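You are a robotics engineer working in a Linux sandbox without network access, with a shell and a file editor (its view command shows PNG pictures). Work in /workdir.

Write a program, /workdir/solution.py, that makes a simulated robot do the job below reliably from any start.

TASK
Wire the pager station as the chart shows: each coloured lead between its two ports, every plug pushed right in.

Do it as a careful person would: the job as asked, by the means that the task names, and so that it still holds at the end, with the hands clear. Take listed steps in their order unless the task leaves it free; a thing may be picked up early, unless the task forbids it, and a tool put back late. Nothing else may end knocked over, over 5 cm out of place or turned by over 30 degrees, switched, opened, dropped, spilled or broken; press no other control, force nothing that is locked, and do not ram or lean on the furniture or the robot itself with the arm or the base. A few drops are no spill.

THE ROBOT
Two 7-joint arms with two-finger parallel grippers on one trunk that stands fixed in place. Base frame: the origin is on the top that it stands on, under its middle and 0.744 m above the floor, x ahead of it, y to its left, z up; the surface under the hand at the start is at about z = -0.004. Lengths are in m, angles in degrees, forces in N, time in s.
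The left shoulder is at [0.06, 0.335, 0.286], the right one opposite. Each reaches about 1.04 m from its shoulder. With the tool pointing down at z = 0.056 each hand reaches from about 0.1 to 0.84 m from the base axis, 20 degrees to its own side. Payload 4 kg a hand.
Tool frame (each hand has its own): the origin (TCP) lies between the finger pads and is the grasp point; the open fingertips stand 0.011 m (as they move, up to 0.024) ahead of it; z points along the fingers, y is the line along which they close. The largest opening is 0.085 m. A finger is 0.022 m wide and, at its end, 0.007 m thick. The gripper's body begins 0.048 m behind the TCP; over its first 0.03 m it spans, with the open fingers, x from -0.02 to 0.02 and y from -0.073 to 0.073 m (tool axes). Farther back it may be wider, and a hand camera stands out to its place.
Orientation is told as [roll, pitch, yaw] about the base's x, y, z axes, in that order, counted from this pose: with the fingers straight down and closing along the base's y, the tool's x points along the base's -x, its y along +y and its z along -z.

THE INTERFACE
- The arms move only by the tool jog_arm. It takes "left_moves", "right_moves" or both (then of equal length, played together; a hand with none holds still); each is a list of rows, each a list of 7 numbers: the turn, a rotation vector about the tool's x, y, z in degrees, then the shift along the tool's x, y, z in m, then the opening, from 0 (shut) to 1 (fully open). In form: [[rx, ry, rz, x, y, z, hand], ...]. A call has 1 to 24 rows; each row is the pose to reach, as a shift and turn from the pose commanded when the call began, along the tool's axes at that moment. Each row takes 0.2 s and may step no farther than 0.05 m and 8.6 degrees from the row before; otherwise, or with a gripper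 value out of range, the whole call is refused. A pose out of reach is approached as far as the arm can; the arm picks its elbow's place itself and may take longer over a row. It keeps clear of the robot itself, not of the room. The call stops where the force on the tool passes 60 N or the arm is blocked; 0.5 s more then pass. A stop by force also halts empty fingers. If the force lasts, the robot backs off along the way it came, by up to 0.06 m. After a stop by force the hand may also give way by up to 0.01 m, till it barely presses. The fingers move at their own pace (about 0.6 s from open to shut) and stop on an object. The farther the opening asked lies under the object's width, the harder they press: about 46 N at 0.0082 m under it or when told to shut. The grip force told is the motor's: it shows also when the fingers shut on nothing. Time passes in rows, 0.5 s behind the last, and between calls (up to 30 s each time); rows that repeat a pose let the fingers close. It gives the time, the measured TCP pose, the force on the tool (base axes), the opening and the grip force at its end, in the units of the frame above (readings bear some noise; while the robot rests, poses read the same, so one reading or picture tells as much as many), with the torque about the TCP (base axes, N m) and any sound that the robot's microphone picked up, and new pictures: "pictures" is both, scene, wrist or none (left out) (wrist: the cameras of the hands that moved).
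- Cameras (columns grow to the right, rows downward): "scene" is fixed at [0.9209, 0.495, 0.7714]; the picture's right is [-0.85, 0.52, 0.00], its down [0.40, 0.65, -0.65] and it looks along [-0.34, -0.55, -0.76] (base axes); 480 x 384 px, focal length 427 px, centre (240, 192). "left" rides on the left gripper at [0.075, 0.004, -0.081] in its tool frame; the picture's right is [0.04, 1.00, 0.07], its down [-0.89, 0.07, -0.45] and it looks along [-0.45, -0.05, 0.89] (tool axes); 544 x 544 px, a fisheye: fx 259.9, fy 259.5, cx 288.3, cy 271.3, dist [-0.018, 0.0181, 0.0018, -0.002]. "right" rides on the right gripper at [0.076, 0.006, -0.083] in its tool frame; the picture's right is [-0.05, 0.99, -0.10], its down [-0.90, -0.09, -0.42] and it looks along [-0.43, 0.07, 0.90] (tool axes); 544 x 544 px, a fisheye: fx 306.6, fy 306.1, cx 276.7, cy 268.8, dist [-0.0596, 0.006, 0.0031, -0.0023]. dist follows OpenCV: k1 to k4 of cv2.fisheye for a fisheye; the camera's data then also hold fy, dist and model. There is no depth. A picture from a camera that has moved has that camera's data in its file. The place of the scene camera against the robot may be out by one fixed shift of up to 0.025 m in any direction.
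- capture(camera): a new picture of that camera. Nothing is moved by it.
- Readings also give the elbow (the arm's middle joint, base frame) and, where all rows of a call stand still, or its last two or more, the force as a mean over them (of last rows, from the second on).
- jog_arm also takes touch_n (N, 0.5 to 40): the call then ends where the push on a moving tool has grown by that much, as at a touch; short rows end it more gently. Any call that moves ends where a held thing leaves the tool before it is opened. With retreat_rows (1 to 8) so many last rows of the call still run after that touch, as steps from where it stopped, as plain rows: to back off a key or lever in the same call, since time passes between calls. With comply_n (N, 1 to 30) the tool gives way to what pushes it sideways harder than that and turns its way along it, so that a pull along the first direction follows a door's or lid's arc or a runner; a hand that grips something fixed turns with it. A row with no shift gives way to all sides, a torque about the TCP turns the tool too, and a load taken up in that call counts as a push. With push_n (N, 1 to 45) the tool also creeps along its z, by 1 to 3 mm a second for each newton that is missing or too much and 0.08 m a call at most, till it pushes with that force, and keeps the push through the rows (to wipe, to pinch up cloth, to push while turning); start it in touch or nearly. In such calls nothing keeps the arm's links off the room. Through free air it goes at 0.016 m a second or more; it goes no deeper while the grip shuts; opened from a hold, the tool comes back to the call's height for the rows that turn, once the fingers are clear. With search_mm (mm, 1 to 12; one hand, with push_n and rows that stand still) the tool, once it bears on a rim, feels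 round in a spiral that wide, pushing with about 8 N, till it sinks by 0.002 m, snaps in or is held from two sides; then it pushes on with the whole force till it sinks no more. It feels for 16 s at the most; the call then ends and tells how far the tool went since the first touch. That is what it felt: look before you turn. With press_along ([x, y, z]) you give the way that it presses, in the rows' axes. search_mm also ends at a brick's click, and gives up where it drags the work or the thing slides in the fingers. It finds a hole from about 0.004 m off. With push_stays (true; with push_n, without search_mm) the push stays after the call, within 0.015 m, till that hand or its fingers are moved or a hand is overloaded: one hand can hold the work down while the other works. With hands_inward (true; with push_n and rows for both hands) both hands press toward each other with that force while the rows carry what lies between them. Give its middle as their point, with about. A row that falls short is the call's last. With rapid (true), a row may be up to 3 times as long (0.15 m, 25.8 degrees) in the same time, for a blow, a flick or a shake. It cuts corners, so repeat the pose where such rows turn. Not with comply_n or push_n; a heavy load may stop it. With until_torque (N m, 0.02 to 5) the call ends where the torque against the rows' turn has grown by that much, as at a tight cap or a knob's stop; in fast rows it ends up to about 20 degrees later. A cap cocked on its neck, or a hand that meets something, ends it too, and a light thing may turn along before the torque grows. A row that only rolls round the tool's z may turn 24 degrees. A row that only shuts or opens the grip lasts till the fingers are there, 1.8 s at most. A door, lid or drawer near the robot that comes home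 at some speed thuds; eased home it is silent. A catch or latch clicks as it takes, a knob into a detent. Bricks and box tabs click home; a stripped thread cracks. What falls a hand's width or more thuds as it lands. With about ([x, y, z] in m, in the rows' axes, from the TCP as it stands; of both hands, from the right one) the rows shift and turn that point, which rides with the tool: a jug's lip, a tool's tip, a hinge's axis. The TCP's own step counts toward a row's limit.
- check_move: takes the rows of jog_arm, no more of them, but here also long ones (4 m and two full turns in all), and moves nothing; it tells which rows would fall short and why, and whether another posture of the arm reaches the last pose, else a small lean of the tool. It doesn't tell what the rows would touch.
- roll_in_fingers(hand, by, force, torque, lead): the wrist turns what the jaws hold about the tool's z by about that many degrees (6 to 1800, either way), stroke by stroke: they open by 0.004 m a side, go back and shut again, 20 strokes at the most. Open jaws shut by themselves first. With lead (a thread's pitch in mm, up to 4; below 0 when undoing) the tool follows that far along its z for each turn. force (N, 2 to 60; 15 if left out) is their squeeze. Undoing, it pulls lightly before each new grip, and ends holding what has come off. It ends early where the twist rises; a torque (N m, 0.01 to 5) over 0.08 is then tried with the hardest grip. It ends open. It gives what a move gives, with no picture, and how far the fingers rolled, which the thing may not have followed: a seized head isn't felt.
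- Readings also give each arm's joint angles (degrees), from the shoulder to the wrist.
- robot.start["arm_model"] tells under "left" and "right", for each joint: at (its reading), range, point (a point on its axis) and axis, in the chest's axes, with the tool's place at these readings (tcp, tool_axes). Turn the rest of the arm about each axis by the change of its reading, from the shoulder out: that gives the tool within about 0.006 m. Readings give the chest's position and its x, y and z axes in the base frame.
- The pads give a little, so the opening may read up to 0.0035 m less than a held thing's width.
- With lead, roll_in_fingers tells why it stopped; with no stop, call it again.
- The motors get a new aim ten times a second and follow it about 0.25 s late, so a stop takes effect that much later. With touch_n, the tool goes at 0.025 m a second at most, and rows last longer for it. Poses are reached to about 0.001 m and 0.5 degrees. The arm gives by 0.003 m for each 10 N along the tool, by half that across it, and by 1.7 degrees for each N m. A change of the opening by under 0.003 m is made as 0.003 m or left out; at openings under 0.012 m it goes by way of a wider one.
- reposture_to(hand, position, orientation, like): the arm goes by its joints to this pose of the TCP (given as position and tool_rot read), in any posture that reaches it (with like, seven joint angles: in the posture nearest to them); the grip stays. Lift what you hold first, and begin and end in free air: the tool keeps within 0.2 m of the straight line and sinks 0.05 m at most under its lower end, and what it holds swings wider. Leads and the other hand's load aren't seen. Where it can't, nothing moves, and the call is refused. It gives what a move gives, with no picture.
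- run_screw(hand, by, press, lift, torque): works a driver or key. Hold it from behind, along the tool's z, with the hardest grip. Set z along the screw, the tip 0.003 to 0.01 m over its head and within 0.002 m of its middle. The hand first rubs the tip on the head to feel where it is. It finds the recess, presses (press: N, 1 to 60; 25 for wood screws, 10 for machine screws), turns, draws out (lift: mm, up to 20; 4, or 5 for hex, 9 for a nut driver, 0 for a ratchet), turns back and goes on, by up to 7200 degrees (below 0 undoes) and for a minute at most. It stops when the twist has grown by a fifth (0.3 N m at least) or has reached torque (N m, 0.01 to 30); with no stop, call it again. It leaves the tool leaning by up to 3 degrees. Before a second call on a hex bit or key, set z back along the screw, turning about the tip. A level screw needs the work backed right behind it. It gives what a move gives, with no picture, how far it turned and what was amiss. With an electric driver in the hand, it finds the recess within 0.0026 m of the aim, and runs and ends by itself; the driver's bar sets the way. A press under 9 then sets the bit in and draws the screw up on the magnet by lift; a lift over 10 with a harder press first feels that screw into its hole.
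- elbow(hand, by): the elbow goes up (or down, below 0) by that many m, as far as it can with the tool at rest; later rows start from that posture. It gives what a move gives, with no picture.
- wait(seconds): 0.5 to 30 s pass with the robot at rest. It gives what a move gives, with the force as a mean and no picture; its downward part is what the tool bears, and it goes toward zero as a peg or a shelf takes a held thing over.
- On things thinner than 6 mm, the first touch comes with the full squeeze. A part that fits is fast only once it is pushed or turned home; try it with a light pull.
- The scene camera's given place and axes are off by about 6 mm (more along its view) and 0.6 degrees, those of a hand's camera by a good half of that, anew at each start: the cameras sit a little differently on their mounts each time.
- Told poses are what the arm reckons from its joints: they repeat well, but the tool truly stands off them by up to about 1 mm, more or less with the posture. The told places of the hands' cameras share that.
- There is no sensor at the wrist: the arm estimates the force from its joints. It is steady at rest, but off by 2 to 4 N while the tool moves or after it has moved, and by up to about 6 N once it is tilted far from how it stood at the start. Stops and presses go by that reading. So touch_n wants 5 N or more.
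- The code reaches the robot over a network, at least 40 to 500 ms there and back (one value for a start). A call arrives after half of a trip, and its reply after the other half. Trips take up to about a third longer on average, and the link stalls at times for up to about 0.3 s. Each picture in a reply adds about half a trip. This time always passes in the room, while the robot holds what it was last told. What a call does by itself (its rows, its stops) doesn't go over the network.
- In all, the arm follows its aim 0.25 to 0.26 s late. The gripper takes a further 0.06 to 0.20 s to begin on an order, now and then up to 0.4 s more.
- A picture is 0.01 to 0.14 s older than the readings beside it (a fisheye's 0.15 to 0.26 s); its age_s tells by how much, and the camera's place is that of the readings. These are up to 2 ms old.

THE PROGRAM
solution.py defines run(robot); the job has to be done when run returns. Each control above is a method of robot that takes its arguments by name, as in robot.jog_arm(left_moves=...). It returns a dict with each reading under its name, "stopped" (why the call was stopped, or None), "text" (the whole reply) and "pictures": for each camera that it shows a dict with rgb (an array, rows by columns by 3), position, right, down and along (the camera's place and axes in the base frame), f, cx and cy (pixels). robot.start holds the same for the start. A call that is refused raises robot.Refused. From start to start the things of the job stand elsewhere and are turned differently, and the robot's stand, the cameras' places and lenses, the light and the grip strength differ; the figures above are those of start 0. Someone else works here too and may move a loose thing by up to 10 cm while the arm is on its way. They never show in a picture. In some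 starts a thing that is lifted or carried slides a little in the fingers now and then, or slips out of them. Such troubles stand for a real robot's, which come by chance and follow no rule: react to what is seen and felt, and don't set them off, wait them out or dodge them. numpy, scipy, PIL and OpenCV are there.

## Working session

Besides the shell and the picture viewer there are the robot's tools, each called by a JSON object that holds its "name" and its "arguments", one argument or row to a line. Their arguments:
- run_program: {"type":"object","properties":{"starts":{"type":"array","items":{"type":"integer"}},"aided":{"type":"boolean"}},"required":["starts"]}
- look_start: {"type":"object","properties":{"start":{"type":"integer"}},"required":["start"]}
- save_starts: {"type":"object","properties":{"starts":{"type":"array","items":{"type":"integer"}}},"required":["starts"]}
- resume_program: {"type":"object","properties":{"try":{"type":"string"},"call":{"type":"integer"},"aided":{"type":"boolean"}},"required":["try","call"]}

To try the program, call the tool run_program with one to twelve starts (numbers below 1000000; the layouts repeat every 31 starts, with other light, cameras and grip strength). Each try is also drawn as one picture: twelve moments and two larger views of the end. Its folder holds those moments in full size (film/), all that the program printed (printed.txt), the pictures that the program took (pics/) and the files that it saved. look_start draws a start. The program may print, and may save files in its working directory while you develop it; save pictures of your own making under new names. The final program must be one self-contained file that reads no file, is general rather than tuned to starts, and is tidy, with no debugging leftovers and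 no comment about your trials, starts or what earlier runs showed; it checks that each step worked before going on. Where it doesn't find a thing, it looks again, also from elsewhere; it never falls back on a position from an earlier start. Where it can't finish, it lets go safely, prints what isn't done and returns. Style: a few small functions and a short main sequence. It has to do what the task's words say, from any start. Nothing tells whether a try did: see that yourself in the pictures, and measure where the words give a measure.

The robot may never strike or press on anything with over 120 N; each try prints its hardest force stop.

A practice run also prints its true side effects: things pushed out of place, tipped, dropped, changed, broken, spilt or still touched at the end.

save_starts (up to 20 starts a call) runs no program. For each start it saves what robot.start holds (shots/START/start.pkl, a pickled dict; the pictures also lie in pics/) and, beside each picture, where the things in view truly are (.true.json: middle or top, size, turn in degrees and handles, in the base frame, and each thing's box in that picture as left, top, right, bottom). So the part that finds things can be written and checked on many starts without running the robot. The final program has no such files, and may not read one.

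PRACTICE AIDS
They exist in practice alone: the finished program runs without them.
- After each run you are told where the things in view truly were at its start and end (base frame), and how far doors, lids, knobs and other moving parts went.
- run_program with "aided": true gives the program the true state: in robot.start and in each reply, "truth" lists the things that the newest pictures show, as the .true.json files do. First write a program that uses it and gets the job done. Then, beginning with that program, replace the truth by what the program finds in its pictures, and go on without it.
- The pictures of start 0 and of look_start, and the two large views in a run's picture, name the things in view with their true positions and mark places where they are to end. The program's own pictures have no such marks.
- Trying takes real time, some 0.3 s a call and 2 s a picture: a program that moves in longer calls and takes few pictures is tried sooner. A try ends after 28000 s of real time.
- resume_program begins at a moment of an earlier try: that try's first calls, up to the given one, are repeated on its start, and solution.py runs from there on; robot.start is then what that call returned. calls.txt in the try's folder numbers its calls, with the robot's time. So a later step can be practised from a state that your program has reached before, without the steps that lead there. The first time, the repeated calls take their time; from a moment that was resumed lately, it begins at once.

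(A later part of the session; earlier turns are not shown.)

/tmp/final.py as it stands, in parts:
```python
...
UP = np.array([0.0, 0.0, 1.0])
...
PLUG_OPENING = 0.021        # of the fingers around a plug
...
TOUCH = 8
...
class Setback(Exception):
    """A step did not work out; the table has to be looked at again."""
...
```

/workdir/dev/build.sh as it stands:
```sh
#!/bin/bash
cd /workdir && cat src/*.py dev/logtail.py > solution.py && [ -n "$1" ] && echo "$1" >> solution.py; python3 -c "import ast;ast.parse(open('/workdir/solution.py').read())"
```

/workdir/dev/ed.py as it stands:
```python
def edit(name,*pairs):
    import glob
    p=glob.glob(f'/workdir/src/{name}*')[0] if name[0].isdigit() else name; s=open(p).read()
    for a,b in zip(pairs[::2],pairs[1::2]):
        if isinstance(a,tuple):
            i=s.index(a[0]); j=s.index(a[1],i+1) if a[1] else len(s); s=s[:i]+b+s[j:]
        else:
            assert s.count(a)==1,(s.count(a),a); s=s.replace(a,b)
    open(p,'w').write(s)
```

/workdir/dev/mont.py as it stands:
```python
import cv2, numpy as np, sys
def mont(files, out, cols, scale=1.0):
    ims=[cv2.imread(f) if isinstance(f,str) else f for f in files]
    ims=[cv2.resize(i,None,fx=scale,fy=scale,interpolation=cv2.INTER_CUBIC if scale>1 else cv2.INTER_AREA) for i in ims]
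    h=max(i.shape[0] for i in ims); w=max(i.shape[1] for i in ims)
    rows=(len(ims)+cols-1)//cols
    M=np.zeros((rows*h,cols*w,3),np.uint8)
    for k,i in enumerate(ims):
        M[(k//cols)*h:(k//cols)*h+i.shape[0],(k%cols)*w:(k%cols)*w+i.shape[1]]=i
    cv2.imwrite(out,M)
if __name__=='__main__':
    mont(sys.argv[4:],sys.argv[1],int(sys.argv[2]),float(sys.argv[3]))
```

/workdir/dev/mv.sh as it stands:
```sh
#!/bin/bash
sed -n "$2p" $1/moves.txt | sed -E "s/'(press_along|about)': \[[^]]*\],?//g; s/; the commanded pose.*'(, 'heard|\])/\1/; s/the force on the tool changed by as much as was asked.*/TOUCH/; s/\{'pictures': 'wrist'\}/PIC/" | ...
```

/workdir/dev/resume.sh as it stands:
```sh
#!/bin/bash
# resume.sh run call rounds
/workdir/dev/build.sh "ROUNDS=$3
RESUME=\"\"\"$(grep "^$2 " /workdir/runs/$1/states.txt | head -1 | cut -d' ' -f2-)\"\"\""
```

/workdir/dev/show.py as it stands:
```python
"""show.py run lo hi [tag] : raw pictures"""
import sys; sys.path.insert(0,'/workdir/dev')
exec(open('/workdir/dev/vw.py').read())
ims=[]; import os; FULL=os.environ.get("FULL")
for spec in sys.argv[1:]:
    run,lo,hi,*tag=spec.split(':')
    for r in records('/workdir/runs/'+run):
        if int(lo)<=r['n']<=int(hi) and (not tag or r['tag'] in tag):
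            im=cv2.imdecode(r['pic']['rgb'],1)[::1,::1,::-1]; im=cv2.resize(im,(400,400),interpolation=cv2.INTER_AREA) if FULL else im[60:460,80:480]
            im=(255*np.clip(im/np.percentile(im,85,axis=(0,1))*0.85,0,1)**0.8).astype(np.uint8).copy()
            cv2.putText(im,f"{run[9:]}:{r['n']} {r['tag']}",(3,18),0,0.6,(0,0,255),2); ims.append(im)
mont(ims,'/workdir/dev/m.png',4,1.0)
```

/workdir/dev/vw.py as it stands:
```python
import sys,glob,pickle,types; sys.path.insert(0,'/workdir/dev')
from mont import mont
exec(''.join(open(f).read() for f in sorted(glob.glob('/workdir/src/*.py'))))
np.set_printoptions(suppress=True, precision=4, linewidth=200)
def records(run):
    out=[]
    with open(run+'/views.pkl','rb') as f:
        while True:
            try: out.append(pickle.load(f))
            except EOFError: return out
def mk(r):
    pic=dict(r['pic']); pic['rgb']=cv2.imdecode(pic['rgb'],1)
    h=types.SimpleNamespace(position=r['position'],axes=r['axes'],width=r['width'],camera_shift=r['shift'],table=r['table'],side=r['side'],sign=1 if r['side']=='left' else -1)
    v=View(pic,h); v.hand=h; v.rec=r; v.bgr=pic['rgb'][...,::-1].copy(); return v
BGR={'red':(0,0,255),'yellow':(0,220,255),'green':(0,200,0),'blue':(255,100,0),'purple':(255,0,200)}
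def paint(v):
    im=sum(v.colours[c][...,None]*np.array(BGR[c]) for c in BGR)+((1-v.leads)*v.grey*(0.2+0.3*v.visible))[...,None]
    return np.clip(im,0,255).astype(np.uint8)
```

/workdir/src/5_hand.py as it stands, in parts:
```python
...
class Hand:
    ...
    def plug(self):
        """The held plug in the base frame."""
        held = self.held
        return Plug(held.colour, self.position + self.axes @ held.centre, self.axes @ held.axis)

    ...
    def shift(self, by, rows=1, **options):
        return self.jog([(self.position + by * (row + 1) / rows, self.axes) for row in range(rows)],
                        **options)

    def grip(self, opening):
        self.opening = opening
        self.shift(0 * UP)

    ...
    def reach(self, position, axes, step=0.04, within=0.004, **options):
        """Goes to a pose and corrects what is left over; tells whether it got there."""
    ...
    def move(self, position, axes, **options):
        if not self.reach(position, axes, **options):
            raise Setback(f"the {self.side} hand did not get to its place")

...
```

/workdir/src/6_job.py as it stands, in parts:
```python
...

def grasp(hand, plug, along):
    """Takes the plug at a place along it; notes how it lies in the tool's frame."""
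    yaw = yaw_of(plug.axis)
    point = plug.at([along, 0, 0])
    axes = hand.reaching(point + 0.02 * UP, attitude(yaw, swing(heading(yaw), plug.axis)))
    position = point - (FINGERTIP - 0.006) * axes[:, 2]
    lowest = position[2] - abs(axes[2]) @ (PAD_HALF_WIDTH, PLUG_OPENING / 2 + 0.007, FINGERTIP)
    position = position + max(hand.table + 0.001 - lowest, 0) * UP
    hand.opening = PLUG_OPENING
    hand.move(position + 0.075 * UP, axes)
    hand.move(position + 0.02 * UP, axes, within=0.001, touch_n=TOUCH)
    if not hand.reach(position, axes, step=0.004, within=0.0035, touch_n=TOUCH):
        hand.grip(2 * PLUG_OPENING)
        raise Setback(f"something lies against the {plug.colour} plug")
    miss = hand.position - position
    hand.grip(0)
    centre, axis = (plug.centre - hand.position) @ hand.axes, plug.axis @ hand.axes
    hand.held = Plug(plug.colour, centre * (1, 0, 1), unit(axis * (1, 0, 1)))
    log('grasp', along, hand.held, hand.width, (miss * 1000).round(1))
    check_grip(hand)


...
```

{"name": "run_program", "arguments": {
  "starts": [146,147,148,149,150,151,152,153,155,156,157,158]
}}

```text
start 146: the program ran to its end; ended at 947 s after 407 calls; force stops 0; side effects: none; picture: runs/030_start146/film.png
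truly, at the start (base frame, m): blue station lead middle [0.472, -0.19, -0.005]; blue station plug middle [0.593, -0.189, -0.002], turned -114.0 degrees; blue station plug middle [0.582, -0.235, -0.002], turned 76.0 degrees; green station lead middle [0.553, -0.202, -0.004]; green station plug middle [0.654, -0.267, -0.003], turned -135.0 degrees; green station plug middle [0.626, -0.296, -0.003], turned -135.0 degrees; red station lead middle [0.535, -0.453, -0.004]; red station plug middle [0.633, -0.398, -0.002], turned 98.0 degrees; red station plug middle [0.638, -0.437, -0.002], turned -82.0 degrees; yellow station lead middle [0.66, 0.002, 0.002]; yellow station plug middle [0.728, 0.045, -0.002], turned 94.0 degrees; yellow station plug middle [0.73, 0.007, -0.002], turned -86.0 degrees; purple station lead middle [0.638, 0.181, 0.001]; purple station plug middle [0.735, 0.236, -0.002], turned -72.0 degrees; purple station plug middle [0.746, 0.2, -0.003], turned -76.0 degrees; pager station middle [0.439, -0.021, 0.056], turned 78.0 degrees
truly, at the end (base frame, m): blue station lead middle [0.571, -0.258, 0.017]; blue station plug middle [0.448, -0.338, 0.027], turned 79.0 degrees; blue station plug middle [0.479, -0.172, 0.028], turned 79.0 degrees; green station lead middle [0.573, -0.195, 0.023]; green station plug middle [0.49, -0.118, 0.028], turned -100.0 degrees; green station plug middle [0.465, -0.245, 0.028], turned 79.0 degrees; red station lead middle [0.541, 0.015, 0.008]; red station plug middle [0.502, -0.065, 0.027], turned -112.0 degrees; red station plug middle [0.516, 0.005, 0.027], turned 68.0 degrees; yellow station lead middle [0.59, 0.11, 0.021]; yellow station plug middle [0.526, 0.06, 0.027], turned 81.0 degrees; yellow station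 plug middle [0.54, 0.129, 0.028], turned 77.0 degrees; purple station lead middle [0.667, 0.207, 0.011]; purple station plug middle [0.566, 0.271, 0.028], turned 82.0 degrees; purple station plug middle [0.55, 0.184, 0.027], turned 80.0 degrees; pager station middle [0.436, -0.02, 0.056], turned 79.0 degrees
All leads are plugged in.

start 147: the program ran to its end; ended at 861 s after 355 calls; force stops 0; side effects: none; picture: runs/030_start147/film.png
truly, at the start (base frame, m): blue station lead middle [0.631, -0.269, -0.003]; blue station plug middle [0.747, -0.246, -0.002], turned 89.0 degrees; blue station plug middle [0.746, -0.287, -0.002], turned 89.0 degrees; green station lead middle [0.642, -0.068, -0.004]; green station plug middle [0.754, -0.105, -0.002], turned 61.0 degrees; green station plug middle [0.734, -0.141, -0.002], turned 61.0 degrees; red station lead middle [0.592, -0.321, -0.004]; red station plug middle [0.708, -0.323, -0.002], turned 76.0 degrees; red station plug middle [0.698, -0.363, -0.002], turned 76.0 degrees; yellow station lead middle [0.62, 0.213, -0.004]; yellow station plug middle [0.732, 0.184, -0.002], turned 63.0 degrees; yellow station plug middle [0.713, 0.148, -0.002], turned 63.0 degrees; purple station lead middle [0.618, 0.352, 0.012]; purple station plug middle [0.713, 0.339, -0.002], turned -115.0 degrees; purple station plug middle [0.694, 0.304, -0.002], turned -118.0 degrees
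truly, at the end (base frame, m): blue station lead middle [0.548, -0.227, 0.018]; blue station plug middle [0.523, -0.154, 0.027], turned 87.0 degrees; blue station plug middle [0.515, -0.317, 0.027], turned -93.0 degrees; green station lead middle [0.633, -0.159, 0.008]; green station plug middle [0.519, -0.226, 0.027], turned -95.0 degrees; green station plug middle [0.527, -0.101, 0.027], turned -93.0 degrees; red station lead middle [0.631, 0.004, 0.007]; red station plug middle [0.535, 0.02, 0.026], turned -100.0 degrees; red station plug middle [0.531, -0.048, 0.027], turned -94.0 degrees; yellow station lead middle [0.648, 0.121, 0.007]; yellow station plug middle [0.537, 0.074, 0.027], turned 90.0 degrees; yellow station plug middle [0.541, 0.142, 0.027], turned -94.0 degrees; purple station lead middle [0.634, 0.237, 0.016]; purple station plug middle [0.544, 0.196, 0.027], turned -92.0 degrees; purple station plug middle [0.548, 0.281, 0.027], turned 88.0 degrees; pager station middle [0.461, -0.014, 0.055], turned 87.0 degrees
All leads are plugged in.

start 148: the program ran to its end; ended at 1018 s after 370 calls; force stops 0; side effects: none; picture: runs/030_start148/film.png
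truly, at the start (base frame, m): blue station lead middle [0.629, -0.275, -0.003]; blue station plug middle [0.744, -0.246, -0.001], turned 95.0 degrees; blue station plug middle [0.748, -0.286, -0.001], turned 95.0 degrees; green station lead middle [0.639, -0.175, -0.003]; green station plug middle [0.754, -0.146, -0.001], turned 92.0 degrees; green station plug middle [0.755, -0.186, -0.001], turned 92.0 degrees; red station lead middle [0.601, -0.322, -0.002]; red station plug middle [0.716, -0.33, -0.001], turned -104.0 degrees; red station plug middle [0.707, -0.369, -0.001], turned -103.0 degrees; yellow station lead middle [0.497, 0.131, -0.003]; yellow station plug middle [0.601, 0.17, -0.001], turned 98.0 degrees; yellow station plug middle [0.606, 0.131, -0.001], turned 98.0 degrees; purple station lead middle [0.52, 0.328, -0.003]; purple station plug middle [0.635, 0.317, -0.001], turned -107.0 degrees; purple station plug middle [0.624, 0.279, -0.001], turned -107.0 degrees; pager station middle [0.43, -0.093, 0.057], turned 94.0 degrees
truly, at the end (base frame, m): blue station lead middle [0.544, -0.281, 0.015]; blue station plug middle [0.51, -0.226, 0.029], turned 95.0 degrees; blue station plug middle [0.52, -0.392, 0.029], turned -86.0 degrees; green station lead middle [0.562, -0.226, 0.013]; green station plug middle [0.507, -0.173, 0.029], turned -86.0 degrees; green station plug middle [0.514, -0.3, 0.029], turned 91.0 degrees; red station lead middle [0.514, -0.068, 0.005]; red station plug middle [0.5, -0.049, 0.029], turned -85.0 degrees; red station plug middle [0.505, -0.119, 0.029], turned 93.0 degrees; yellow station lead middle [0.6, 0.062, 0.015]; yellow station plug middle [0.496, 0.006, 0.029], turned 92.0 degrees; yellow station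 plug middle [0.491, 0.075, 0.029], turned -85.0 degrees; purple station lead middle [0.587, 0.198, 0.009]; purple station plug middle [0.488, 0.13, 0.029], turned -86.0 degrees; purple station plug middle [0.482, 0.217, 0.029], turned 94.0 degrees; pager station middle [0.43, -0.092, 0.057], turned 94.0 degrees
All leads are plugged in.

start 149: the program ran to its end; ended at 1173 s after 453 calls; force stops 0; side effects: none; picture: runs/030_start149/film.png
truly, at the start (base frame, m): blue station lead middle [0.616, -0.209, -0.006]; blue station plug middle [0.728, -0.178, -0.003], turned 97.0 degrees; blue station plug middle [0.733, -0.218, -0.003], turned 96.0 degrees; green station lead middle [0.6, -0.007, -0.006]; green station plug middle [0.716, -0.02, -0.003], turned 73.0 degrees; green station plug middle [0.704, -0.059, -0.003], turned 73.0 degrees; red station lead middle [0.702, -0.267, -0.006]; red station plug middle [0.801, -0.206, -0.003], turned 109.0 degrees; red station plug middle [0.814, -0.245, -0.004], turned 109.0 degrees; yellow station lead middle [0.636, 0.211, 0.01]; yellow station plug middle [0.727, 0.214, -0.003], turned 67.0 degrees; yellow station plug middle [0.712, 0.178, -0.003], turned -112.0 degrees; purple station lead middle [0.553, 0.358, -0.005]; purple station plug middle [0.653, 0.417, -0.004], turned 107.0 degrees; purple station plug middle [0.665, 0.378, -0.003], turned 108.0 degrees; pager station middle [0.461, 0.067, 0.052], turned 100.0 degrees
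truly, at the end (base frame, m): blue station lead middle [0.671, -0.114, 0.005]; blue station plug middle [0.579, -0.207, 0.025], turned -78.0 degrees; blue station plug middle [0.55, -0.051, 0.025], turned -83.0 degrees; green station lead middle [0.641, -0.041, 0.003]; green station plug middle [0.541, -0.001, 0.025], turned -81.0 degrees; green station plug middle [0.563, -0.12, 0.025], turned -80.0 degrees; red station lead middle [0.614, 0.131, 0.003]; red station plug middle [0.522, 0.116, 0.026], turned 98.0 degrees; red station plug middle [0.534, 0.051, 0.024], turned -82.0 degrees; yellow station lead middle [0.59, 0.209, 0.015]; yellow station plug middle [0.501, 0.234, 0.025], turned 101.0 degrees; yellow station plug middle [0.513, 0.168, 0.025], turned 91.0 degrees; purple station lead middle [0.524, 0.272, 0.006]; purple station plug middle [0.476, 0.366, 0.025], turned -82.0 degrees; purple station plug middle [0.491, 0.285, 0.025], turned 101.0 degrees; pager station middle [0.46, 0.067, 0.052], turned 100.0 degrees
Looking again: the red plug is not properly between the fingers.
Looking again: the right hand did not get to its place.
Looking again: the right hand did not get to its place.
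All leads are plugged in.

start 150: the program ran to its end; ended at 970 s after 415 calls; force stops 1, the hardest at 62 N; side effects: none; picture: runs/030_start150/film.png
truly, at the start (base frame, m): blue station lead middle [0.454, -0.278, -0.002]; blue station plug middle [0.569, -0.282, 0.001], turned -112.0 degrees; blue station plug middle [0.563, -0.321, 0.001], turned -100.0 degrees; green station lead middle [0.568, -0.239, 0.0]; green station plug middle [0.674, -0.287, 0.001], turned 53.0 degrees; green station plug middle [0.649, -0.321, 0.001], turned 51.0 degrees; red station lead middle [0.56, -0.373, -0.001]; red station plug middle [0.675, -0.367, 0.001], turned 80.0 degrees; red station plug middle [0.668, -0.407, 0.001], turned 80.0 degrees; yellow station lead middle [0.63, 0.029, -0.001]; yellow station plug middle [0.735, 0.073, 0.001], turned -75.0 degrees; yellow station plug middle [0.745, 0.035, 0.001], turned -75.0 degrees; purple station lead middle [0.66, 0.211, -0.001]; purple station plug middle [0.774, 0.224, 0.001], turned 84.0 degrees; purple station plug middle [0.77, 0.184, 0.001], turned 84.0 degrees; pager station middle [0.433, -0.053, 0.055], turned 83.0 degrees
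truly, at the end (base frame, m): blue station lead middle [0.58, -0.285, 0.014]; blue station plug middle [0.465, -0.346, 0.029], turned 84.0 degrees; blue station plug middle [0.483, -0.19, 0.029], turned -97.0 degrees; green station lead middle [0.574, -0.191, 0.012]; green station plug middle [0.488, -0.14, 0.029], turned -98.0 degrees; green station plug middle [0.475, -0.259, 0.029], turned -97.0 degrees; red station lead middle [0.599, -0.095, 0.021]; red station plug middle [0.496, -0.089, 0.029], turned -97.0 degrees; red station plug middle [0.503, -0.023, 0.029], turned 82.0 degrees; yellow station lead middle [0.594, 0.005, 0.025]; yellow station plug middle [0.517, 0.093, 0.028], turned -98.0 degrees; yellow station plug middle [0.509, 0.029, 0.029], turned -95.0 degrees; purple station lead middle [0.584, 0.232, 0.018]; purple station plug middle [0.522, 0.145, 0.029], turned 83.0 degrees; purple station plug middle [0.531, 0.226, 0.029], turned 83.0 degrees; pager station middle [0.431, -0.052, 0.055], turned 84.0 degrees
All leads are plugged in.

start 151: the program ran to its end; ended at 903 s after 369 calls; force stops 0; side effects: none; picture: runs/030_start151/film.png
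truly, at the start (base frame, m): blue station lead middle [0.684, -0.144, 0.004]; blue station plug middle [0.746, -0.098, 0.001], turned 101.0 degrees; blue station plug middle [0.753, -0.135, 0.001], turned -80.0 degrees; green station lead middle [0.479, -0.045, -0.002]; green station plug middle [0.595, -0.019, 0.001], turned 92.0 degrees; green station plug middle [0.596, -0.059, 0.001], turned 92.0 degrees; red station lead middle [0.574, -0.241, -0.001]; red station plug middle [0.67, -0.178, 0.001], turned -66.0 degrees; red station plug middle [0.686, -0.214, 0.001], turned -66.0 degrees; yellow station lead middle [0.554, 0.233, -0.001]; yellow station plug middle [0.661, 0.28, 0.001], turned 99.0 degrees; yellow station plug middle [0.667, 0.239, 0.001], turned 99.0 degrees; purple station lead middle [0.499, 0.338, -0.001]; purple station plug middle [0.577, 0.423, 0.001], turned 125.0 degrees; purple station plug middle [0.601, 0.39, 0.001], turned 125.0 degrees; pager station middle [0.393, 0.107, 0.057], turned 97.0 degrees
truly, at the end (base frame, m): blue station lead middle [0.518, -0.112, 0.027]; blue station plug middle [0.478, -0.019, 0.03], turned 98.0 degrees; blue station plug middle [0.499, -0.18, 0.03], turned 98.0 degrees; green station lead middle [0.56, 0.009, 0.011]; green station plug middle [0.472, 0.033, 0.03], turned -85.0 degrees; green station plug middle [0.487, -0.09, 0.03], turned -84.0 degrees; red station lead middle [0.561, 0.145, 0.01]; red station plug middle [0.459, 0.154, 0.03], turned 98.0 degrees; red station plug middle [0.467, 0.086, 0.03], turned 98.0 degrees; yellow station lead middle [0.513, 0.292, 0.01]; yellow station plug middle [0.443, 0.274, 0.03], turned 99.0 degrees; yellow station plug middle [0.452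, 0.208, 0.03], turned -82.0 degrees; purple station lead middle [0.479, 0.313, 0.014]; purple station plug middle [0.426, 0.412, 0.03], turned -85.0 degrees; purple station plug middle [0.437, 0.328, 0.03], turned 98.0 degrees; pager station middle [0.393, 0.107, 0.057], turned 97.0 degrees
Looking again: a cord may be caught with the red plug.
All leads are plugged in.

start 152: the program ran to its end; ended at 1174 s after 483 calls; force stops 0; side effects: none; picture: runs/030_start152/film.png
truly, at the start (base frame, m): blue station lead middle [0.507, -0.272, -0.002]; blue station plug middle [0.619, -0.237, 0.002], turned 42.0 degrees; blue station plug middle [0.622, -0.27, 0.0], turned 130.0 degrees; green station lead middle [0.626, -0.047, 0.014]; green station plug middle [0.699, -0.037, -0.002], turned 58.0 degrees; green station plug middle [0.679, -0.071, -0.002], turned -121.0 degrees; red station lead middle [0.589, -0.249, -0.005]; red station plug middle [0.705, -0.256, -0.002], turned 78.0 degrees; red station plug middle [0.696, -0.295, -0.002], turned 77.0 degrees; yellow station lead middle [0.531, 0.302, -0.004]; yellow station plug middle [0.638, 0.257, -0.002], turned -122.0 degrees; yellow station plug middle [0.617, 0.224, -0.002], turned -122.0 degrees; purple station lead middle [0.587, 0.348, 0.003]; purple station plug middle [0.692, 0.386, -0.002], turned 93.0 degrees; purple station plug middle [0.695, 0.348, -0.002], turned -86.0 degrees; pager station middle [0.418, 0.057, 0.055], turned 89.0 degrees
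truly, at the end (base frame, m): blue station lead middle [0.513, -0.15, 0.019]; blue station plug middle [0.486, -0.08, 0.027], turned 90.0 degrees; blue station plug middle [0.484, -0.244, 0.027], turned 89.0 degrees; green station lead middle [0.534, -0.068, 0.015]; green station plug middle [0.485, -0.152, 0.027], turned 88.0 degrees; green station plug middle [0.487, -0.027, 0.027], turned 89.0 degrees; red station lead middle [0.59, 0.038, 0.005]; red station plug middle [0.489, 0.026, 0.027], turned -105.0 degrees; red station plug middle [0.49, 0.095, 0.027], turned -91.0 degrees; yellow station lead middle [0.6, 0.203, 0.012]; yellow station plug middle [0.491, 0.15, 0.027], turned 89.0 degrees; yellow station plug middle [0.491, 0.218, 0.027], turned 89.0 degrees; purple station lead middle [0.527, 0.267, 0.021]; purple station plug middle [0.492, 0.272, 0.027], turned 89.0 degrees; purple station plug middle [0.493, 0.358, 0.027], turned 87.0 degrees; pager station middle [0.418, 0.058, 0.055], turned 89.0 degrees
Looking again: something lies against the purple plug.
All leads are plugged in.

start 153: the program ran to its end; ended at 1004 s after 416 calls; force stops 0; side effects: none; picture: runs/030_start153/film.png
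truly, at the start (base frame, m): blue station lead middle [0.485, -0.348, 0.0]; blue station plug middle [0.602, -0.338, 0.003], turned 83.0 degrees; blue station plug middle [0.597, -0.378, 0.003], turned 83.0 degrees; green station lead middle [0.556, -0.294, 0.002]; green station plug middle [0.671, -0.27, 0.003], turned 93.0 degrees; green station plug middle [0.673, -0.311, 0.003], turned 92.0 degrees; red station lead middle [0.559, -0.428, 0.0]; red station plug middle [0.674, -0.442, 0.003], turned 71.0 degrees; red station plug middle [0.661, -0.481, 0.003], turned 71.0 degrees; yellow station lead middle [0.624, -0.013, 0.0]; yellow station plug middle [0.736, -0.042, 0.003], turned 62.0 degrees; yellow station plug middle [0.717, -0.078, 0.003], turned 62.0 degrees; purple station lead middle [0.587, 0.067, 0.001]; purple station plug middle [0.697, 0.102, 0.003], turned 95.0 degrees; purple station plug middle [0.701, 0.062, 0.003], turned 95.0 degrees; pager station middle [0.391, -0.171, 0.059], turned 81.0 degrees
truly, at the end (base frame, m): blue station lead middle [0.533, -0.402, 0.013]; blue station plug middle [0.413, -0.475, 0.031], turned -100.0 degrees; blue station plug middle [0.438, -0.315, 0.031], turned -100.0 degrees; green station lead middle [0.464, -0.362, 0.017]; green station plug middle [0.445, -0.263, 0.032], turned -99.0 degrees; green station plug middle [0.427, -0.385, 0.032], turned 82.0 degrees; red station lead middle [0.491, -0.202, 0.009]; red station plug middle [0.455, -0.211, 0.032], turned -94.0 degrees; red station plug middle [0.465, -0.143, 0.031], turned -96.0 degrees; yellow station lead middle [0.528, -0.021, 0.023]; yellow station plug middle [0.484, -0.023, 0.032], turned -95.0 degrees; yellow station plug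 middle [0.473, -0.09, 0.031], turned 82.0 degrees; purple station lead middle [0.536, 0.0, 0.019]; purple station plug middle [0.504, 0.113, 0.031], turned -103.0 degrees; purple station plug middle [0.491, 0.03, 0.031], turned 79.0 degrees; pager station middle [0.39, -0.17, 0.059], turned 81.0 degrees
Looking again: port 8 is not where it was.
All leads are plugged in.

start 155: the program ran to its end; ended at 1178 s after 489 calls; force stops 0; side effects: none; picture: runs/030_start155/film.png
truly, at the start (base frame, m): blue station lead middle [0.585, -0.25, -0.001]; blue station plug middle [0.698, -0.215, 0.001], turned 95.0 degrees; blue station plug middle [0.701, -0.256, 0.001], turned 95.0 degrees; green station lead middle [0.622, -0.086, 0.01]; green station plug middle [0.702, -0.087, 0.001], turned 67.0 degrees; green station plug middle [0.687, -0.122, 0.001], turned -112.0 degrees; red station lead middle [0.583, -0.339, -0.001]; red station plug middle [0.693, -0.304, 0.001], turned 96.0 degrees; red station plug middle [0.697, -0.345, 0.001], turned 96.0 degrees; yellow station lead middle [0.479, 0.211, -0.001]; yellow station plug middle [0.592, 0.239, 0.001], turned -87.0 degrees; yellow station plug middle [0.594, 0.199, 0.001], turned -87.0 degrees; purple station lead middle [0.507, 0.272, 0.0]; purple station plug middle [0.599, 0.342, 0.001], turned 118.0 degrees; purple station plug middle [0.618, 0.307, 0.001], turned 118.0 degrees; pager station middle [0.386, -0.001, 0.058], turned 94.0 degrees
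truly, at the end (base frame, m): blue station lead middle [0.497, -0.206, 0.028]; blue station plug middle [0.462, -0.133, 0.03], turned 94.0 degrees; blue station plug middle [0.471, -0.296, 0.03], turned -87.0 degrees; green station lead middle [0.528, -0.127, 0.029]; green station plug middle [0.466, -0.205, 0.03], turned 93.0 degrees; green station plug middle [0.459, -0.081, 0.03], turned 94.0 degrees; red station lead middle [0.481, -0.003, 0.006]; red station plug middle [0.458, -0.028, 0.031], turned -82.0 degrees; red station plug middle [0.454, 0.041, 0.03], turned -85.0 degrees; yellow station lead middle [0.547, 0.16, 0.008]; yellow station plug middle [0.451, 0.095, 0.03], turned 92.0 degrees; yellow station plug middle [0.447, 0.163, 0.03], turned 95.0 degrees; purple station lead middle [0.471, 0.207, 0.018]; purple station plug middle [0.44, 0.302, 0.03], turned -87.0 degrees; purple station plug middle [0.444, 0.217, 0.03], turned -86.0 degrees; pager station middle [0.385, -0.001, 0.058], turned 93.0 degrees
Looking again: something lies against the purple plug.
Looking again: something lies against the purple plug.
Looking again: something lies against the purple plug.
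Looking again: something lies against the purple plug.
Looking again: something lies against the purple plug.
Looking again: something lies against the purple plug.
Looking again: something lies against the purple plug.
Looking again: something lies against the purple plug.
All leads are plugged in.

start 156: the program ran to its end; ended at 870 s after 366 calls; force stops 0; side effects: none; picture: runs/030_start156/film.png
truly, at the start (base frame, m): blue station lead middle [0.581, -0.26, -0.001]; blue station plug middle [0.698, -0.257, 0.002], turned -96.0 degrees; blue station plug middle [0.693, -0.296, 0.002], turned -96.0 degrees; green station lead middle [0.559, -0.187, 0.001]; green station plug middle [0.676, -0.173, 0.002], turned 85.0 degrees; green station plug middle [0.673, -0.213, 0.002], turned 85.0 degrees; red station lead middle [0.586, -0.317, 0.001]; red station plug middle [0.701, -0.339, 0.002], turned 63.0 degrees; red station plug middle [0.682, -0.377, 0.002], turned 63.0 degrees; yellow station lead middle [0.494, 0.131, -0.001]; yellow station plug middle [0.607, 0.149, 0.002], turned -91.0 degrees; yellow station plug middle [0.608, 0.111, 0.002], turned -89.0 degrees; purple station lead middle [0.613, 0.237, -0.001]; purple station plug middle [0.708, 0.3, 0.002], turned -64.0 degrees; purple station plug middle [0.726, 0.265, 0.002], turned -64.0 degrees; pager station middle [0.434, 0.023, 0.057], turned 86.0 degrees
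truly, at the end (base frame, m): blue station lead middle [0.534, -0.182, 0.024]; blue station plug middle [0.49, -0.116, 0.031], turned -95.0 degrees; blue station plug middle [0.477, -0.276, 0.031], turned 85.0 degrees; green station lead middle [0.516, -0.09, 0.012]; green station plug middle [0.494, -0.064, 0.031], turned 85.0 degrees; green station plug middle [0.485, -0.186, 0.031], turned -95.0 degrees; red station lead middle [0.602, 0.039, 0.011]; red station plug middle [0.505, 0.055, 0.03], turned -99.0 degrees; red station plug middle [0.5, -0.013, 0.031], turned -94.0 degrees; yellow station lead middle [0.614, 0.125, 0.012]; yellow station plug middle [0.515, 0.174, 0.031], turned -95.0 degrees; yellow station plug middle [0.509, 0.107, 0.031], turned 87.0 degrees; purple station lead middle [0.538, 0.24, 0.007]; purple station plug middle [0.526, 0.31, 0.031], turned 85.0 degrees; purple station plug middle [0.519, 0.226, 0.031], turned -94.0 degrees; pager station middle [0.432, 0.023, 0.057], turned 85.0 degrees
All leads are plugged in.

start 157: the program ran to its end; ended at 961 s after 391 calls; force stops 0; side effects: none; picture: runs/030_start157/film.png
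truly, at the start (base frame, m): blue station lead middle [0.53, -0.008, -0.001]; blue station plug middle [0.644, -0.044, 0.002], turned 62.0 degrees; blue station plug middle [0.625, -0.079, 0.002], turned 62.0 degrees; green station lead middle [0.591, -0.172, 0.013]; green station plug middle [0.672, -0.146, 0.002], turned 86.0 degrees; green station plug middle [0.669, -0.185, 0.002], turned -94.0 degrees; red station lead middle [0.572, -0.241, -0.001]; red station plug middle [0.686, -0.261, 0.002], turned -108.0 degrees; red station plug middle [0.675, -0.299, 0.002], turned -107.0 degrees; yellow station lead middle [0.615, 0.282, -0.001]; yellow station plug middle [0.732, 0.287, 0.002], turned 80.0 degrees; yellow station plug middle [0.725, 0.247, 0.002], turned 80.0 degrees; purple station lead middle [0.506, 0.147, -0.001]; purple station plug middle [0.587, 0.23, 0.002], turned 124.0 degrees; purple station plug middle [0.61, 0.197, 0.002], turned 124.0 degrees; pager station middle [0.427, 0.054, 0.061], turned 91.0 degrees
truly, at the end (base frame, m): blue station lead middle [0.607, -0.158, 0.011]; blue station plug middle [0.502, -0.255, 0.032], turned 93.0 degrees; blue station plug middle [0.498, -0.086, 0.032], turned -89.0 degrees; green station lead middle [0.551, -0.085, 0.017]; green station plug middle [0.496, -0.031, 0.032], turned 91.0 degrees; green station plug middle [0.5, -0.16, 0.032], turned 92.0 degrees; red station lead middle [0.601, 0.057, 0.013]; red station plug middle [0.496, 0.096, 0.032], turned 93.0 degrees; red station plug middle [0.497, 0.024, 0.032], turned 94.0 degrees; yellow station lead middle [0.601, 0.208, 0.01]; yellow station plug middle [0.494, 0.152, 0.032], turned 93.0 degrees; yellow station plug middle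 [0.493, 0.223, 0.032], turned -89.0 degrees; purple station lead middle [0.593, 0.325, 0.024]; purple station plug middle [0.489, 0.368, 0.032], turned -89.0 degrees; purple station plug middle [0.492, 0.279, 0.032], turned -86.0 degrees; pager station middle [0.422, 0.054, 0.061], turned 91.0 degrees
All leads are plugged in.

start 158: the program ran to its end; ended at 954 s after 362 calls; force stops 0; side effects: none; picture: runs/030_start158/film.png
truly, at the start (base frame, m): blue station lead middle [0.624, -0.251, -0.001]; blue station plug middle [0.737, -0.222, 0.002], turned 94.0 degrees; blue station plug middle [0.74, -0.263, 0.002], turned 94.0 degrees; green station lead middle [0.603, -0.081, 0.0]; green station plug middle [0.711, -0.037, 0.001], turned -75.0 degrees; green station plug middle [0.721, -0.075, 0.001], turned -75.0 degrees; red station lead middle [0.688, -0.339, 0.002]; red station plug middle [0.728, -0.302, 0.002], turned 94.0 degrees; red station plug middle [0.729, -0.342, 0.002], turned 91.0 degrees; yellow station lead middle [0.573, 0.171, 0.0]; yellow station plug middle [0.685, 0.201, 0.001], turned 94.0 degrees; yellow station plug middle [0.688, 0.161, 0.001], turned 94.0 degrees; purple station lead middle [0.557, 0.242, 0.0]; purple station plug middle [0.636, 0.326, 0.002], turned 126.0 degrees; purple station plug middle [0.66, 0.294, 0.002], turned 125.0 degrees; wiring chart middle [0.198, -0.004, 0.129], turned 87.0 degrees
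truly, at the end (base frame, m): blue station lead middle [0.573, -0.148, 0.011]; blue station plug middle [0.507, -0.111, 0.03], turned -86.0 degrees; blue station plug middle [0.527, -0.271, 0.03], turned -83.0 degrees; green station lead middle [0.561, -0.163, 0.015]; green station plug middle [0.502, -0.058, 0.031], turned 97.0 degrees; green station plug middle [0.516, -0.181, 0.031], turned -83.0 degrees; red station lead middle [0.527, 0.046, 0.02]; red station plug middle [0.488, 0.062, 0.03], turned 97.0 degrees; red station plug middle [0.497, -0.006, 0.03], turned -77.0 degrees; yellow station lead middle [0.582, 0.18, 0.013]; yellow station plug middle [0.474, 0.183, 0.03], turned 96.0 degrees; yellow station plug middle [0.482, 0.116, 0.03], turned -84.0 degrees; purple station lead middle [0.502, 0.221, 0.014]; purple station plug middle [0.457, 0.32, 0.03], turned -88.0 degrees; purple station plug middle [0.467, 0.236, 0.03], turned 96.0 degrees; pager station middle [0.423, 0.016, 0.058], turned 97.0 degrees
All leads are plugged in.
```

```bash
cd /workdir && cp solution.py dev/final_v1.py && grep -n -i -B3 -A2 "limit" runs/030_start150/calls.txt | cut -c1-220; head -3 runs/030_start155/calls.txt | cut -c1-200; ls runs/030_start155/pics | grep png | tail -52 | tr '\n' ' '
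```

```text
1 5.5 s jog_arm
2 6.4 s jog_arm
3 11.9 s jog_arm
319_right.png 323_right.png 325_right.png 335_right.png 351_left.png 352_right.png 354_left.png 356_left.png 364_left.png 365_right.png 368_left.png 370_left.png 378_left.png 379_right.png 381_left.png 383_left.png 392_left.png 393_right.png 395_left.png 397_left.png 405_left.png 406_right.png 408_left.png 410_left.png 420_left.png 421_right.png 423_left.png 425_left.png 433_left.png 434_right.png 437_left.png 439_left.png 447_left.png 448_right.png 450_left.png 452_left.png 460_left.png 461_right.png 464_left.png 466_left.png 485_left.png 486_right.png 488_left.png 490_left.png 498_left.png 513_left.png 514_right.png 516_left.png 518_left.png 526_left.png 541_left.png 542_right.png 
```

```bash
cd /workdir && cat > /tmp/t.py <<'EOF'
import sys,cv2,numpy as np; sys.path.insert(0,'/workdir/dev')
from mont import mont
ims=[]
for n in (356,370,383,397,410,425,439,452,466,485,490,518):
    im=cv2.imread(f'/workdir/runs/030_start155/pics/{n}_left.png')[60:460,80:480]
    im=(255*np.clip(im/np.percentile(im,85,axis=(0,1))*0.85,0,1)**0.8).astype(np.uint8).copy(); cv2.putText(im,str(n),(3,18),0,0.6,(0,0,255),2); ims.append(im)
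mont(ims,'/workdir/dev/m.png',4,0.9)
EOF
python3 /tmp/t.py; grep -v -E "jog_arm$" runs/030_start150/calls.txt | cut -c1-150 | head -30
```

```text
(no output)
```

View /workdir/dev/m.png

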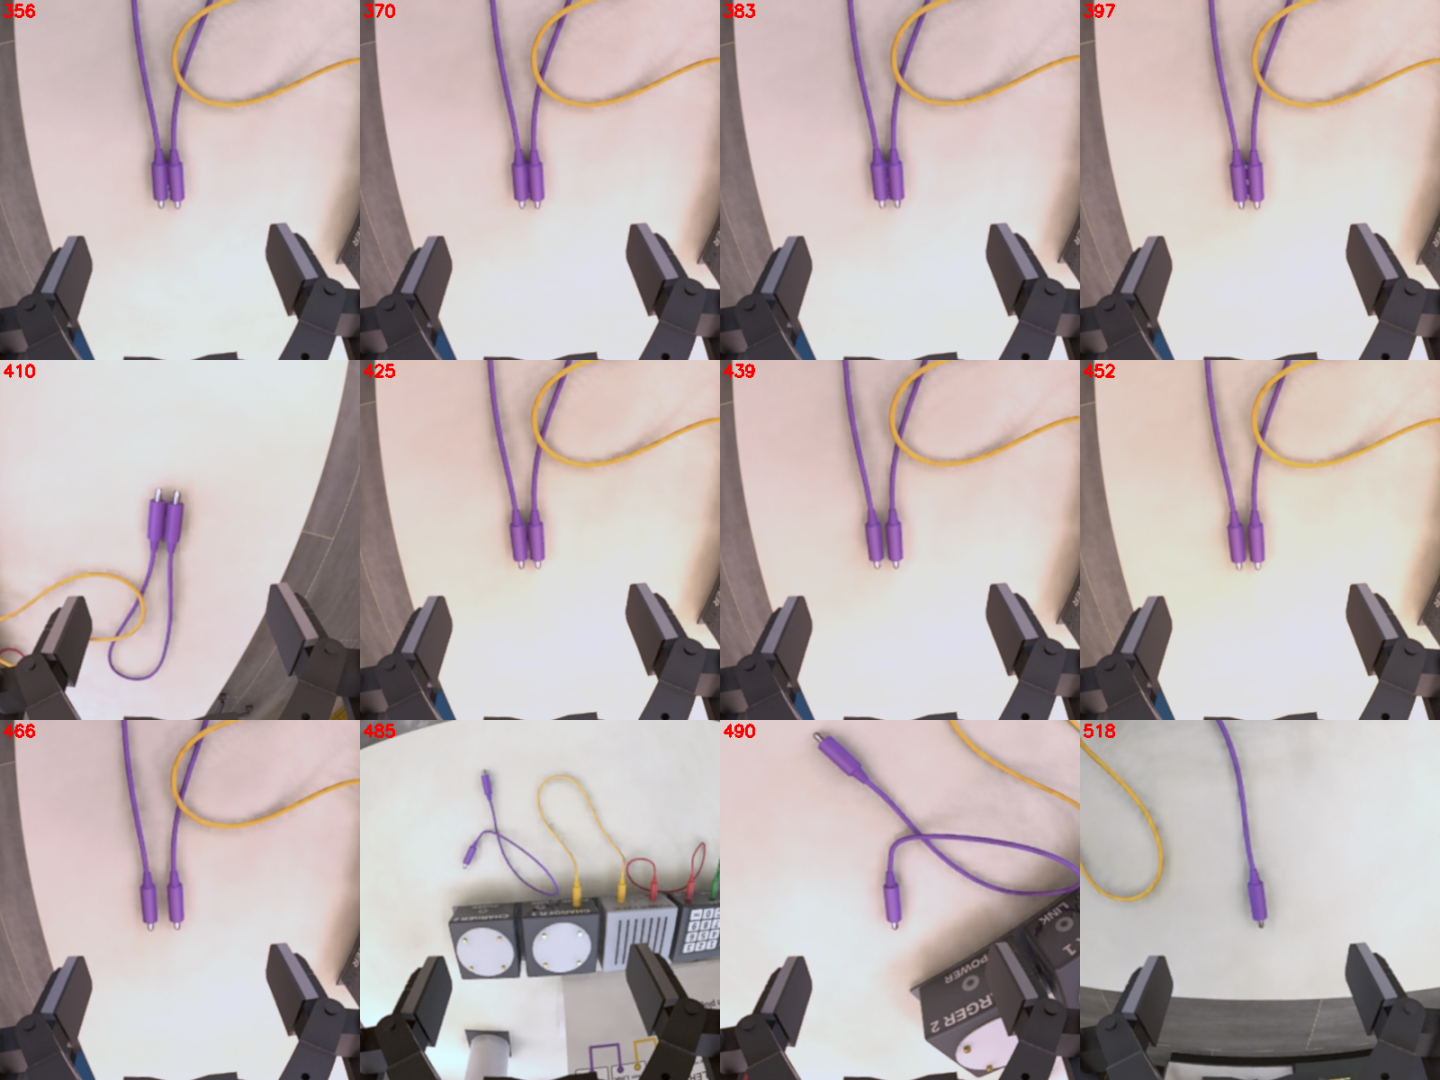

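```bash
cd /workdir/dev && python3 - <<'EOF'
from ed import edit
edit('6',('''    hand.move(position + 0.02 * UP, axes, within=0.001''','    miss = hand.position'),
'''    if not straddle(hand, position, axes):
        raise Setback(f"something lies against the {plug.colour} plug")
''',
'''def grasp(hand''','''def straddle(hand, position, axes):
    """Lowers the fingers to both sides of a plug; tells whether they got there. What they come
    to rest on is rolled aside by opening them."""
    for opening in (PLUG_OPENING, 0.013, 0.016, PLUG_OPENING):
        hand.move(position + 0.02 * UP, axes, within=0.001, touch_n=TOUCH)
        if hand.opening != opening:
            hand.grip(opening)
        if hand.reach(position, axes, step=0.004, within=0.0035, touch_n=TOUCH):
            return True
        hand.opening += 0.02
        hand.shift(-0.003 * UP)
    return False


def grasp(hand''')
EOF
cd ..; cut -d' ' -f1 runs/028_start124/states.txt | tr '\n' ' '; dev/resume.sh 028_start124 $(cut -d' ' -f1 runs/028_start124/states.txt | awk '$1<367' | tail -1) 2
```

```text
0 54 81 134 163 196 229 297 331 361 374 407 436 442 
```

{"name": "resume_program", "arguments": {
  "try": "028_start124",
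  "call": 361
}}

```text
start 124: the program ran to its end; ended at 970 s after 57 calls; force stops 0; side effects: none; picture: runs/031_start124/film.png
truly, at the start (base frame, m): blue station lead middle [0.585, -0.25, -0.001]; blue station plug middle [0.698, -0.215, 0.001], turned 95.0 degrees; blue station plug middle [0.701, -0.256, 0.001], turned 95.0 degrees; green station lead middle [0.622, -0.086, 0.01]; green station plug middle [0.702, -0.087, 0.001], turned 67.0 degrees; green station plug middle [0.687, -0.122, 0.001], turned -112.0 degrees; red station lead middle [0.583, -0.339, -0.001]; red station plug middle [0.693, -0.304, 0.001], turned 96.0 degrees; red station plug middle [0.697, -0.345, 0.001], turned 96.0 degrees; yellow station lead middle [0.479, 0.211, -0.001]; yellow station plug middle [0.592, 0.239, 0.001], turned -87.0 degrees; yellow station plug middle [0.594, 0.199, 0.001], turned -87.0 degrees; purple station lead middle [0.507, 0.272, 0.0]; purple station plug middle [0.599, 0.342, 0.001], turned 118.0 degrees; purple station plug middle [0.618, 0.307, 0.001], turned 118.0 degrees; pager station middle [0.386, -0.001, 0.058], turned 94.0 degrees
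truly, at the end (base frame, m): blue station lead middle [0.467, -0.22, 0.056]; blue station plug middle [0.461, -0.133, 0.03], turned 93.0 degrees; blue station plug middle [0.469, -0.296, 0.03], turned -88.0 degrees; green station lead middle [0.527, -0.128, 0.028]; green station plug middle [0.465, -0.205, 0.03], turned 93.0 degrees; green station plug middle [0.458, -0.081, 0.03], turned 94.0 degrees; red station lead middle [0.482, -0.003, 0.006]; red station plug middle [0.457, -0.028, 0.03], turned -80.0 degrees; red station plug middle [0.453, 0.041, 0.03], turned -85.0 degrees; yellow station lead middle [0.547, 0.162, 0.01]; yellow station plug middle [0.45, 0.095, 0.03], turned 91.0 degrees; yellow station plug middle [0.447, 0.163, 0.03], turned 97.0 degrees; purple station lead middle [0.503, 0.282, 0.0]; purple station plug middle [0.61, 0.25, 0.001], turned -86.0 degrees; purple station plug middle [0.499, 0.259, 0.001], turned 95.0 degrees; pager station middle [0.384, -0.001, 0.058], turned 93.0 degrees
t 969.4 calls 57 | 26 886.0000 something lies against the purple plug. | 57 969.4000 Not done: no plug is seated in port 9, 10.
```

```bash
cd /workdir && dev/mv.sh runs/031_start124 11,50 140; grep -E "^(fit|grasp|clutter)" runs/031_start124/log.txt; python3 dev/show.py 031_start124:0:60:examine
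```

```text
11 l n=1 [0.6038 0.2997 0.096 ] err=[0.2 0.2 0.4] [0.0, 0.0, 91.3] F=[-0.1 0.4 0.8] w=0.0215  ['stops so far: 1']
12 l n=2 [0.6039 0.2989 0.0404] err=[ 0.3 -0.6 -0.2] [0.0, 0.0, 90.7] F=[0.7 1.9 0.9] w=0.0215  {'touch_n': 8} ['stops so far: 1']
13 l n=5 [0.6075 0.2993 0.0295] err=[ 3.9 -0.2 8.9] [-0.8, 0.1, 91.3] F=[ 1.3 -0.9 1.3] w=0.0215  {'touch_n': 8} ['stops so far: 1', "stoppe
14 l n=1 [0.6076 0.2995 0.0261] err=[ 0.1 0.2 -0.4] [-0.7, 0.1, 91.3] F=[ 0.9 -0.4 -0.4] w=0.0415  ['stops so far: 1']
15 l n=1 [0.6031 0.2993 0.0406] err=[-0.5 -0.2 0. ] [-0.2, 0.3, 90.8] F=[-0.1 0. -0.1] w=0.0415  {'touch_n': 8} ['stops so far: 1']
16 l n=1 [0.6032 0.2994 0.0404] err=[ 0.1 0.1 -0.2] [0.2, -0.1, 90.8] F=[0.4 0.2 0.4] w=0.0136  ['stops so far: 1']
17 l n=5 [0.6044 0.2994 0.0306] err=[ 0.8 -0.1 10. ] [-0.1, 0.1, 90.9] F=[1.3 2.2 0.6] w=0.0136  {'touch_n': 8} ['stops so far: 1', "stopped
18 l n=1 [0.604 0.2992 0.027 ] err=[-0.4 -0.2 -0.6] [-0.1, 0.1, 90.9] F=[ 0.4 0.9 -0.3] w=0.0336  ['stops so far: 1']
19 l n=1 [0.6031 0.2993 0.0407] err=[-0.5 -0.2 0.1] [-0.1, 0.1, 90.9] F=[ 0.8 0.9 -0.4] w=0.0336  {'touch_n': 8} ['stops so far: 1']
20 l n=1 [0.6032 0.2993 0.0408] err=[0.1 0. 0.1] [-0.1, 0.1, 90.9] F=[ 0.8 0.9 -0.4] w=0.0157  ['stops so far: 1']
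21 l n=6 [0.6043 0.2997 0.0306] err=[ 0.7 0.2 10. ] [-0.5, 0.2, 90.9] F=[0.2 0.7 2.3] w=0.0157  {'touch_n': 8} ['stops so far: 1', "stopped 
22 l n=1 [0.6036 0.3002 0.0277] err=[-0.7 0.5 0.1] [-0.1, -0.2, 90.9] F=[0. 1.1 0. ] w=0.0365  ['stops so far: 1']
23 l n=1 [0.6039 0.2994 0.0402] err=[ 0.3 -0.1 -0.4] [0.2, 0.2, 91.4] F=[-0.8 -0.2 0. ] w=0.0365  {'touch_n': 8} ['stops so far: 1']
24 l n=1 [0.604 0.2994 0.0402] err=[0.1 0. 0. ] [0.2, 0.2, 91.4] F=[-0.7 -0.1 0.1] w=0.0203  ['stops so far: 1']
25 l n=5 [0.6045 0.2993 0.0304] err=[ 0.9 -0.2 9.8] [-0.1, -0.1, 91.0] F=[-0.1 -0.1 1.7] w=0.0203  {'touch_n': 8} ['stops so far: 1', "stopp
26 l n=1 [0.6034 0.2993 0.027 ] err=[-1.1 0. -0.4] [-0.1, -0.1, 91.0] F=[ 0.4 -0.4 0.2] w=0.0415  ['stops so far: 1']
27 l n=6 [0.6031 0.2988 0.1756] err=[-0. -0.2 0.2] [-0.1, 0.0, 91.0] F=[0.1 0.9 1. ] w=0.0415  ['stops so far: 1']
28 r n=2 [ 0.563 -0.2605 0.2953] err=[0.2 0.1 0.4] [0.0, 3.9, -177.0] F=[ 0.6 0.4 -1.6] w=0.0853  ['stops so far: 1']
29 l n=13 [0.5358 0.2774 0.2957] err=[0.3 0.6 0.8] [0.0, 3.7, -177.0] F=[-0.6 0.7 0.8] w=0.0415  ['stops so far: 1']
30 l n=1 [0.5362 0.2772 0.2952] err=[ 0.4 -0.2 -0.5] [0.0, 3.6, -177.1] F=[-0.9 0.7 0.8] w=0.0847  PIC ['stops so far: 1']
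31 r n=1 [ 0.5625 -0.2601 0.295 ] err=[-0.5 0.4 -0.3] [0.1, 3.9, -177.0] F=[ 0.5 0. -1.3] w=0.0853  PIC ['stops so far: 1']
32 l n=14 [0.5184 0.2535 0.091 ] err=[ 1. 0.2 -0.6] [0.4, 0.1, -79.7] F=[-0.7 0.7 0.2] w=0.0847  ['stops so far: 1']
33 l n=1 [0.5184 0.2535 0.0915] err=[0. 0. 0.5] [0.5, 0.0, -79.9] F=[-0.7 0.7 0.2] w=0.0847  PIC ['stops so far: 1']
34 l n=3 [0.616 0.2699 0.0899] err=[ 0.1 -0.7 -1.7] [-0.4, 0.2, -80.0] F=[-0.1 0.5 -0.6] w=0.0847  ['stops so far: 1']
35 l n=1 [0.6158 0.27 0.0908] err=[-0.2 0.1 0.9] [-0.1, 0.1, -80.0] F=[-0.5 -0.3 -0.6] w=0.0847  PIC ['stops so far: 1']
36 l n=24 [0.6165 0.2527 0.0952] err=[-0.5 0.1 -0. ] [0.1, 0.0, 104.0] F=[0. 1.3 0.1] w=0.0209  ['stops so far: 1']
37 l n=2 [0.6176 0.251 0.0958] err=[ 0.5 -0.1 0.2] [0.0, 0.0, 89.2] F=[0.5 0.2 1.7] w=0.0209  ['stops so far: 1']
38 l n=2 [0.6169 0.2513 0.0402] err=[-0.2 0.2 -0.4] [0.1, 0.0, 89.9] F=[1.5 0.5 0.4] w=0.0209  {'touch_n': 8} ['stops so far: 1']
39 l n=5 [0.6188 0.2503 0.0261] err=[ 1.7 -0.8 5.5] [-0.2, -0.1, 89.4] F=[-0.2 0.2 7.9] w=0.0209  {'touch_n': 8} ['stops so far: 1']
40 l n=2 [0.6187 0.2503 0.026 ] err=[ 1.6 -0.8 5.4] [-0.3, -0.2, 89.4] F=[-0.2 -0.9 14.7] w=0.0209  {'touch_n': 8} ['stops so far: 1']
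41 l n=1 [0.6149 0.25 0.0185] err=[-3.8 -0.3 -4.5] [0.4, 0.1, 89.6] F=[-3.9 -1.6 12.6] w=0.0429  ['stops so far: 1']
42 l n=1 [0.6168 0.2525 0.0345] err=[-0.3 1.4 -6.1] [-0.3, -0.1, 89.6] F=[-0.5 -0.3 0.5] w=0.0409  {'touch_n': 8} ['stops so far: 1']
43 l n=1 [0.6173 0.2514 0.0411] err=[0.2 0.3 0.5] [0.1, 0.2, 89.6] F=[0.9 0.1 1. ] w=0.0409  {'touch_n': 8} ['stops so far: 1']
44 l n=1 [0.6174 0.2513 0.041 ] err=[ 0.1 -0.1 -0.1] [0.1, 0.2, 89.6] F=[0.9 0.1 1. ] w=0.0128  ['stops so far: 1']
45 l n=6 [0.6172 0.2513 0.02 ] err=[ 0.1 0.2 -0.6] [-0.1, -0.2, 89.6] F=[1.3 0.1 1.1] w=0.0128  {'touch_n': 8} ['stops so far: 1']
46 l n=1 [0.6172 0.2513 0.0203] err=[0. 0. 0.3] [-0.2, -0.2, 89.6] F=[1.2 0.2 1.3] w=0.0067  ['stops so far: 1']
47 l n=12 [0.5783 0.2506 0.4838] err=[ 1.3 1.4 -0.4] [-3.4, 0.1, 89.6] F=[1.8 0.7 0.3] w=0.0067  {'touch_n': 8} ['stops so far: 1']
48 l n=14 [0.594 0.2597 0.4866] err=[-0.3 -0.1 1.2] [0.0, 14.5, -177.1] F=[ 0.3 0.3 -1.9] w=0.0067  ['stops so far: 1']
49 l n=18 [0.4879 0.2178 0.2441] err=[-0.9 -0.6 -0.9] [0.1, 0.0, -176.8] F=[1.3 1.4 1.2] w=0.0067  ['stops so far: 1']
50 l n=10 [0.4896 0.2185 0.0956] err=[0.8 0.1 0.1] [0.1, -0.1, -177.2] F=[0.3 1.9 0.6] w=0.0067  ['stops so far: 1']
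fit Plug(colour='purple', centre=array([0.6039, 0.2825, 0.0002]), axis=array([-0.0167,  0.9989,  0.0439])) 0.5739
clutter [0.075, 0.189]
fit Plug(colour='purple', centre=array([0.6173, 0.2781, 0.0005]), axis=array([ 0.0079,  0.9999, -0.0149])) 0.6171
clutter [0.111, 0.246]
grasp -0.0270 Plug(colour='purple', centre=array([-0.0267,  0.    ,  0.0193]), axis=array([-1.    , -0.    ,  0.0035])) 0.0067 [ 0.1  0.2 -0.6]
```

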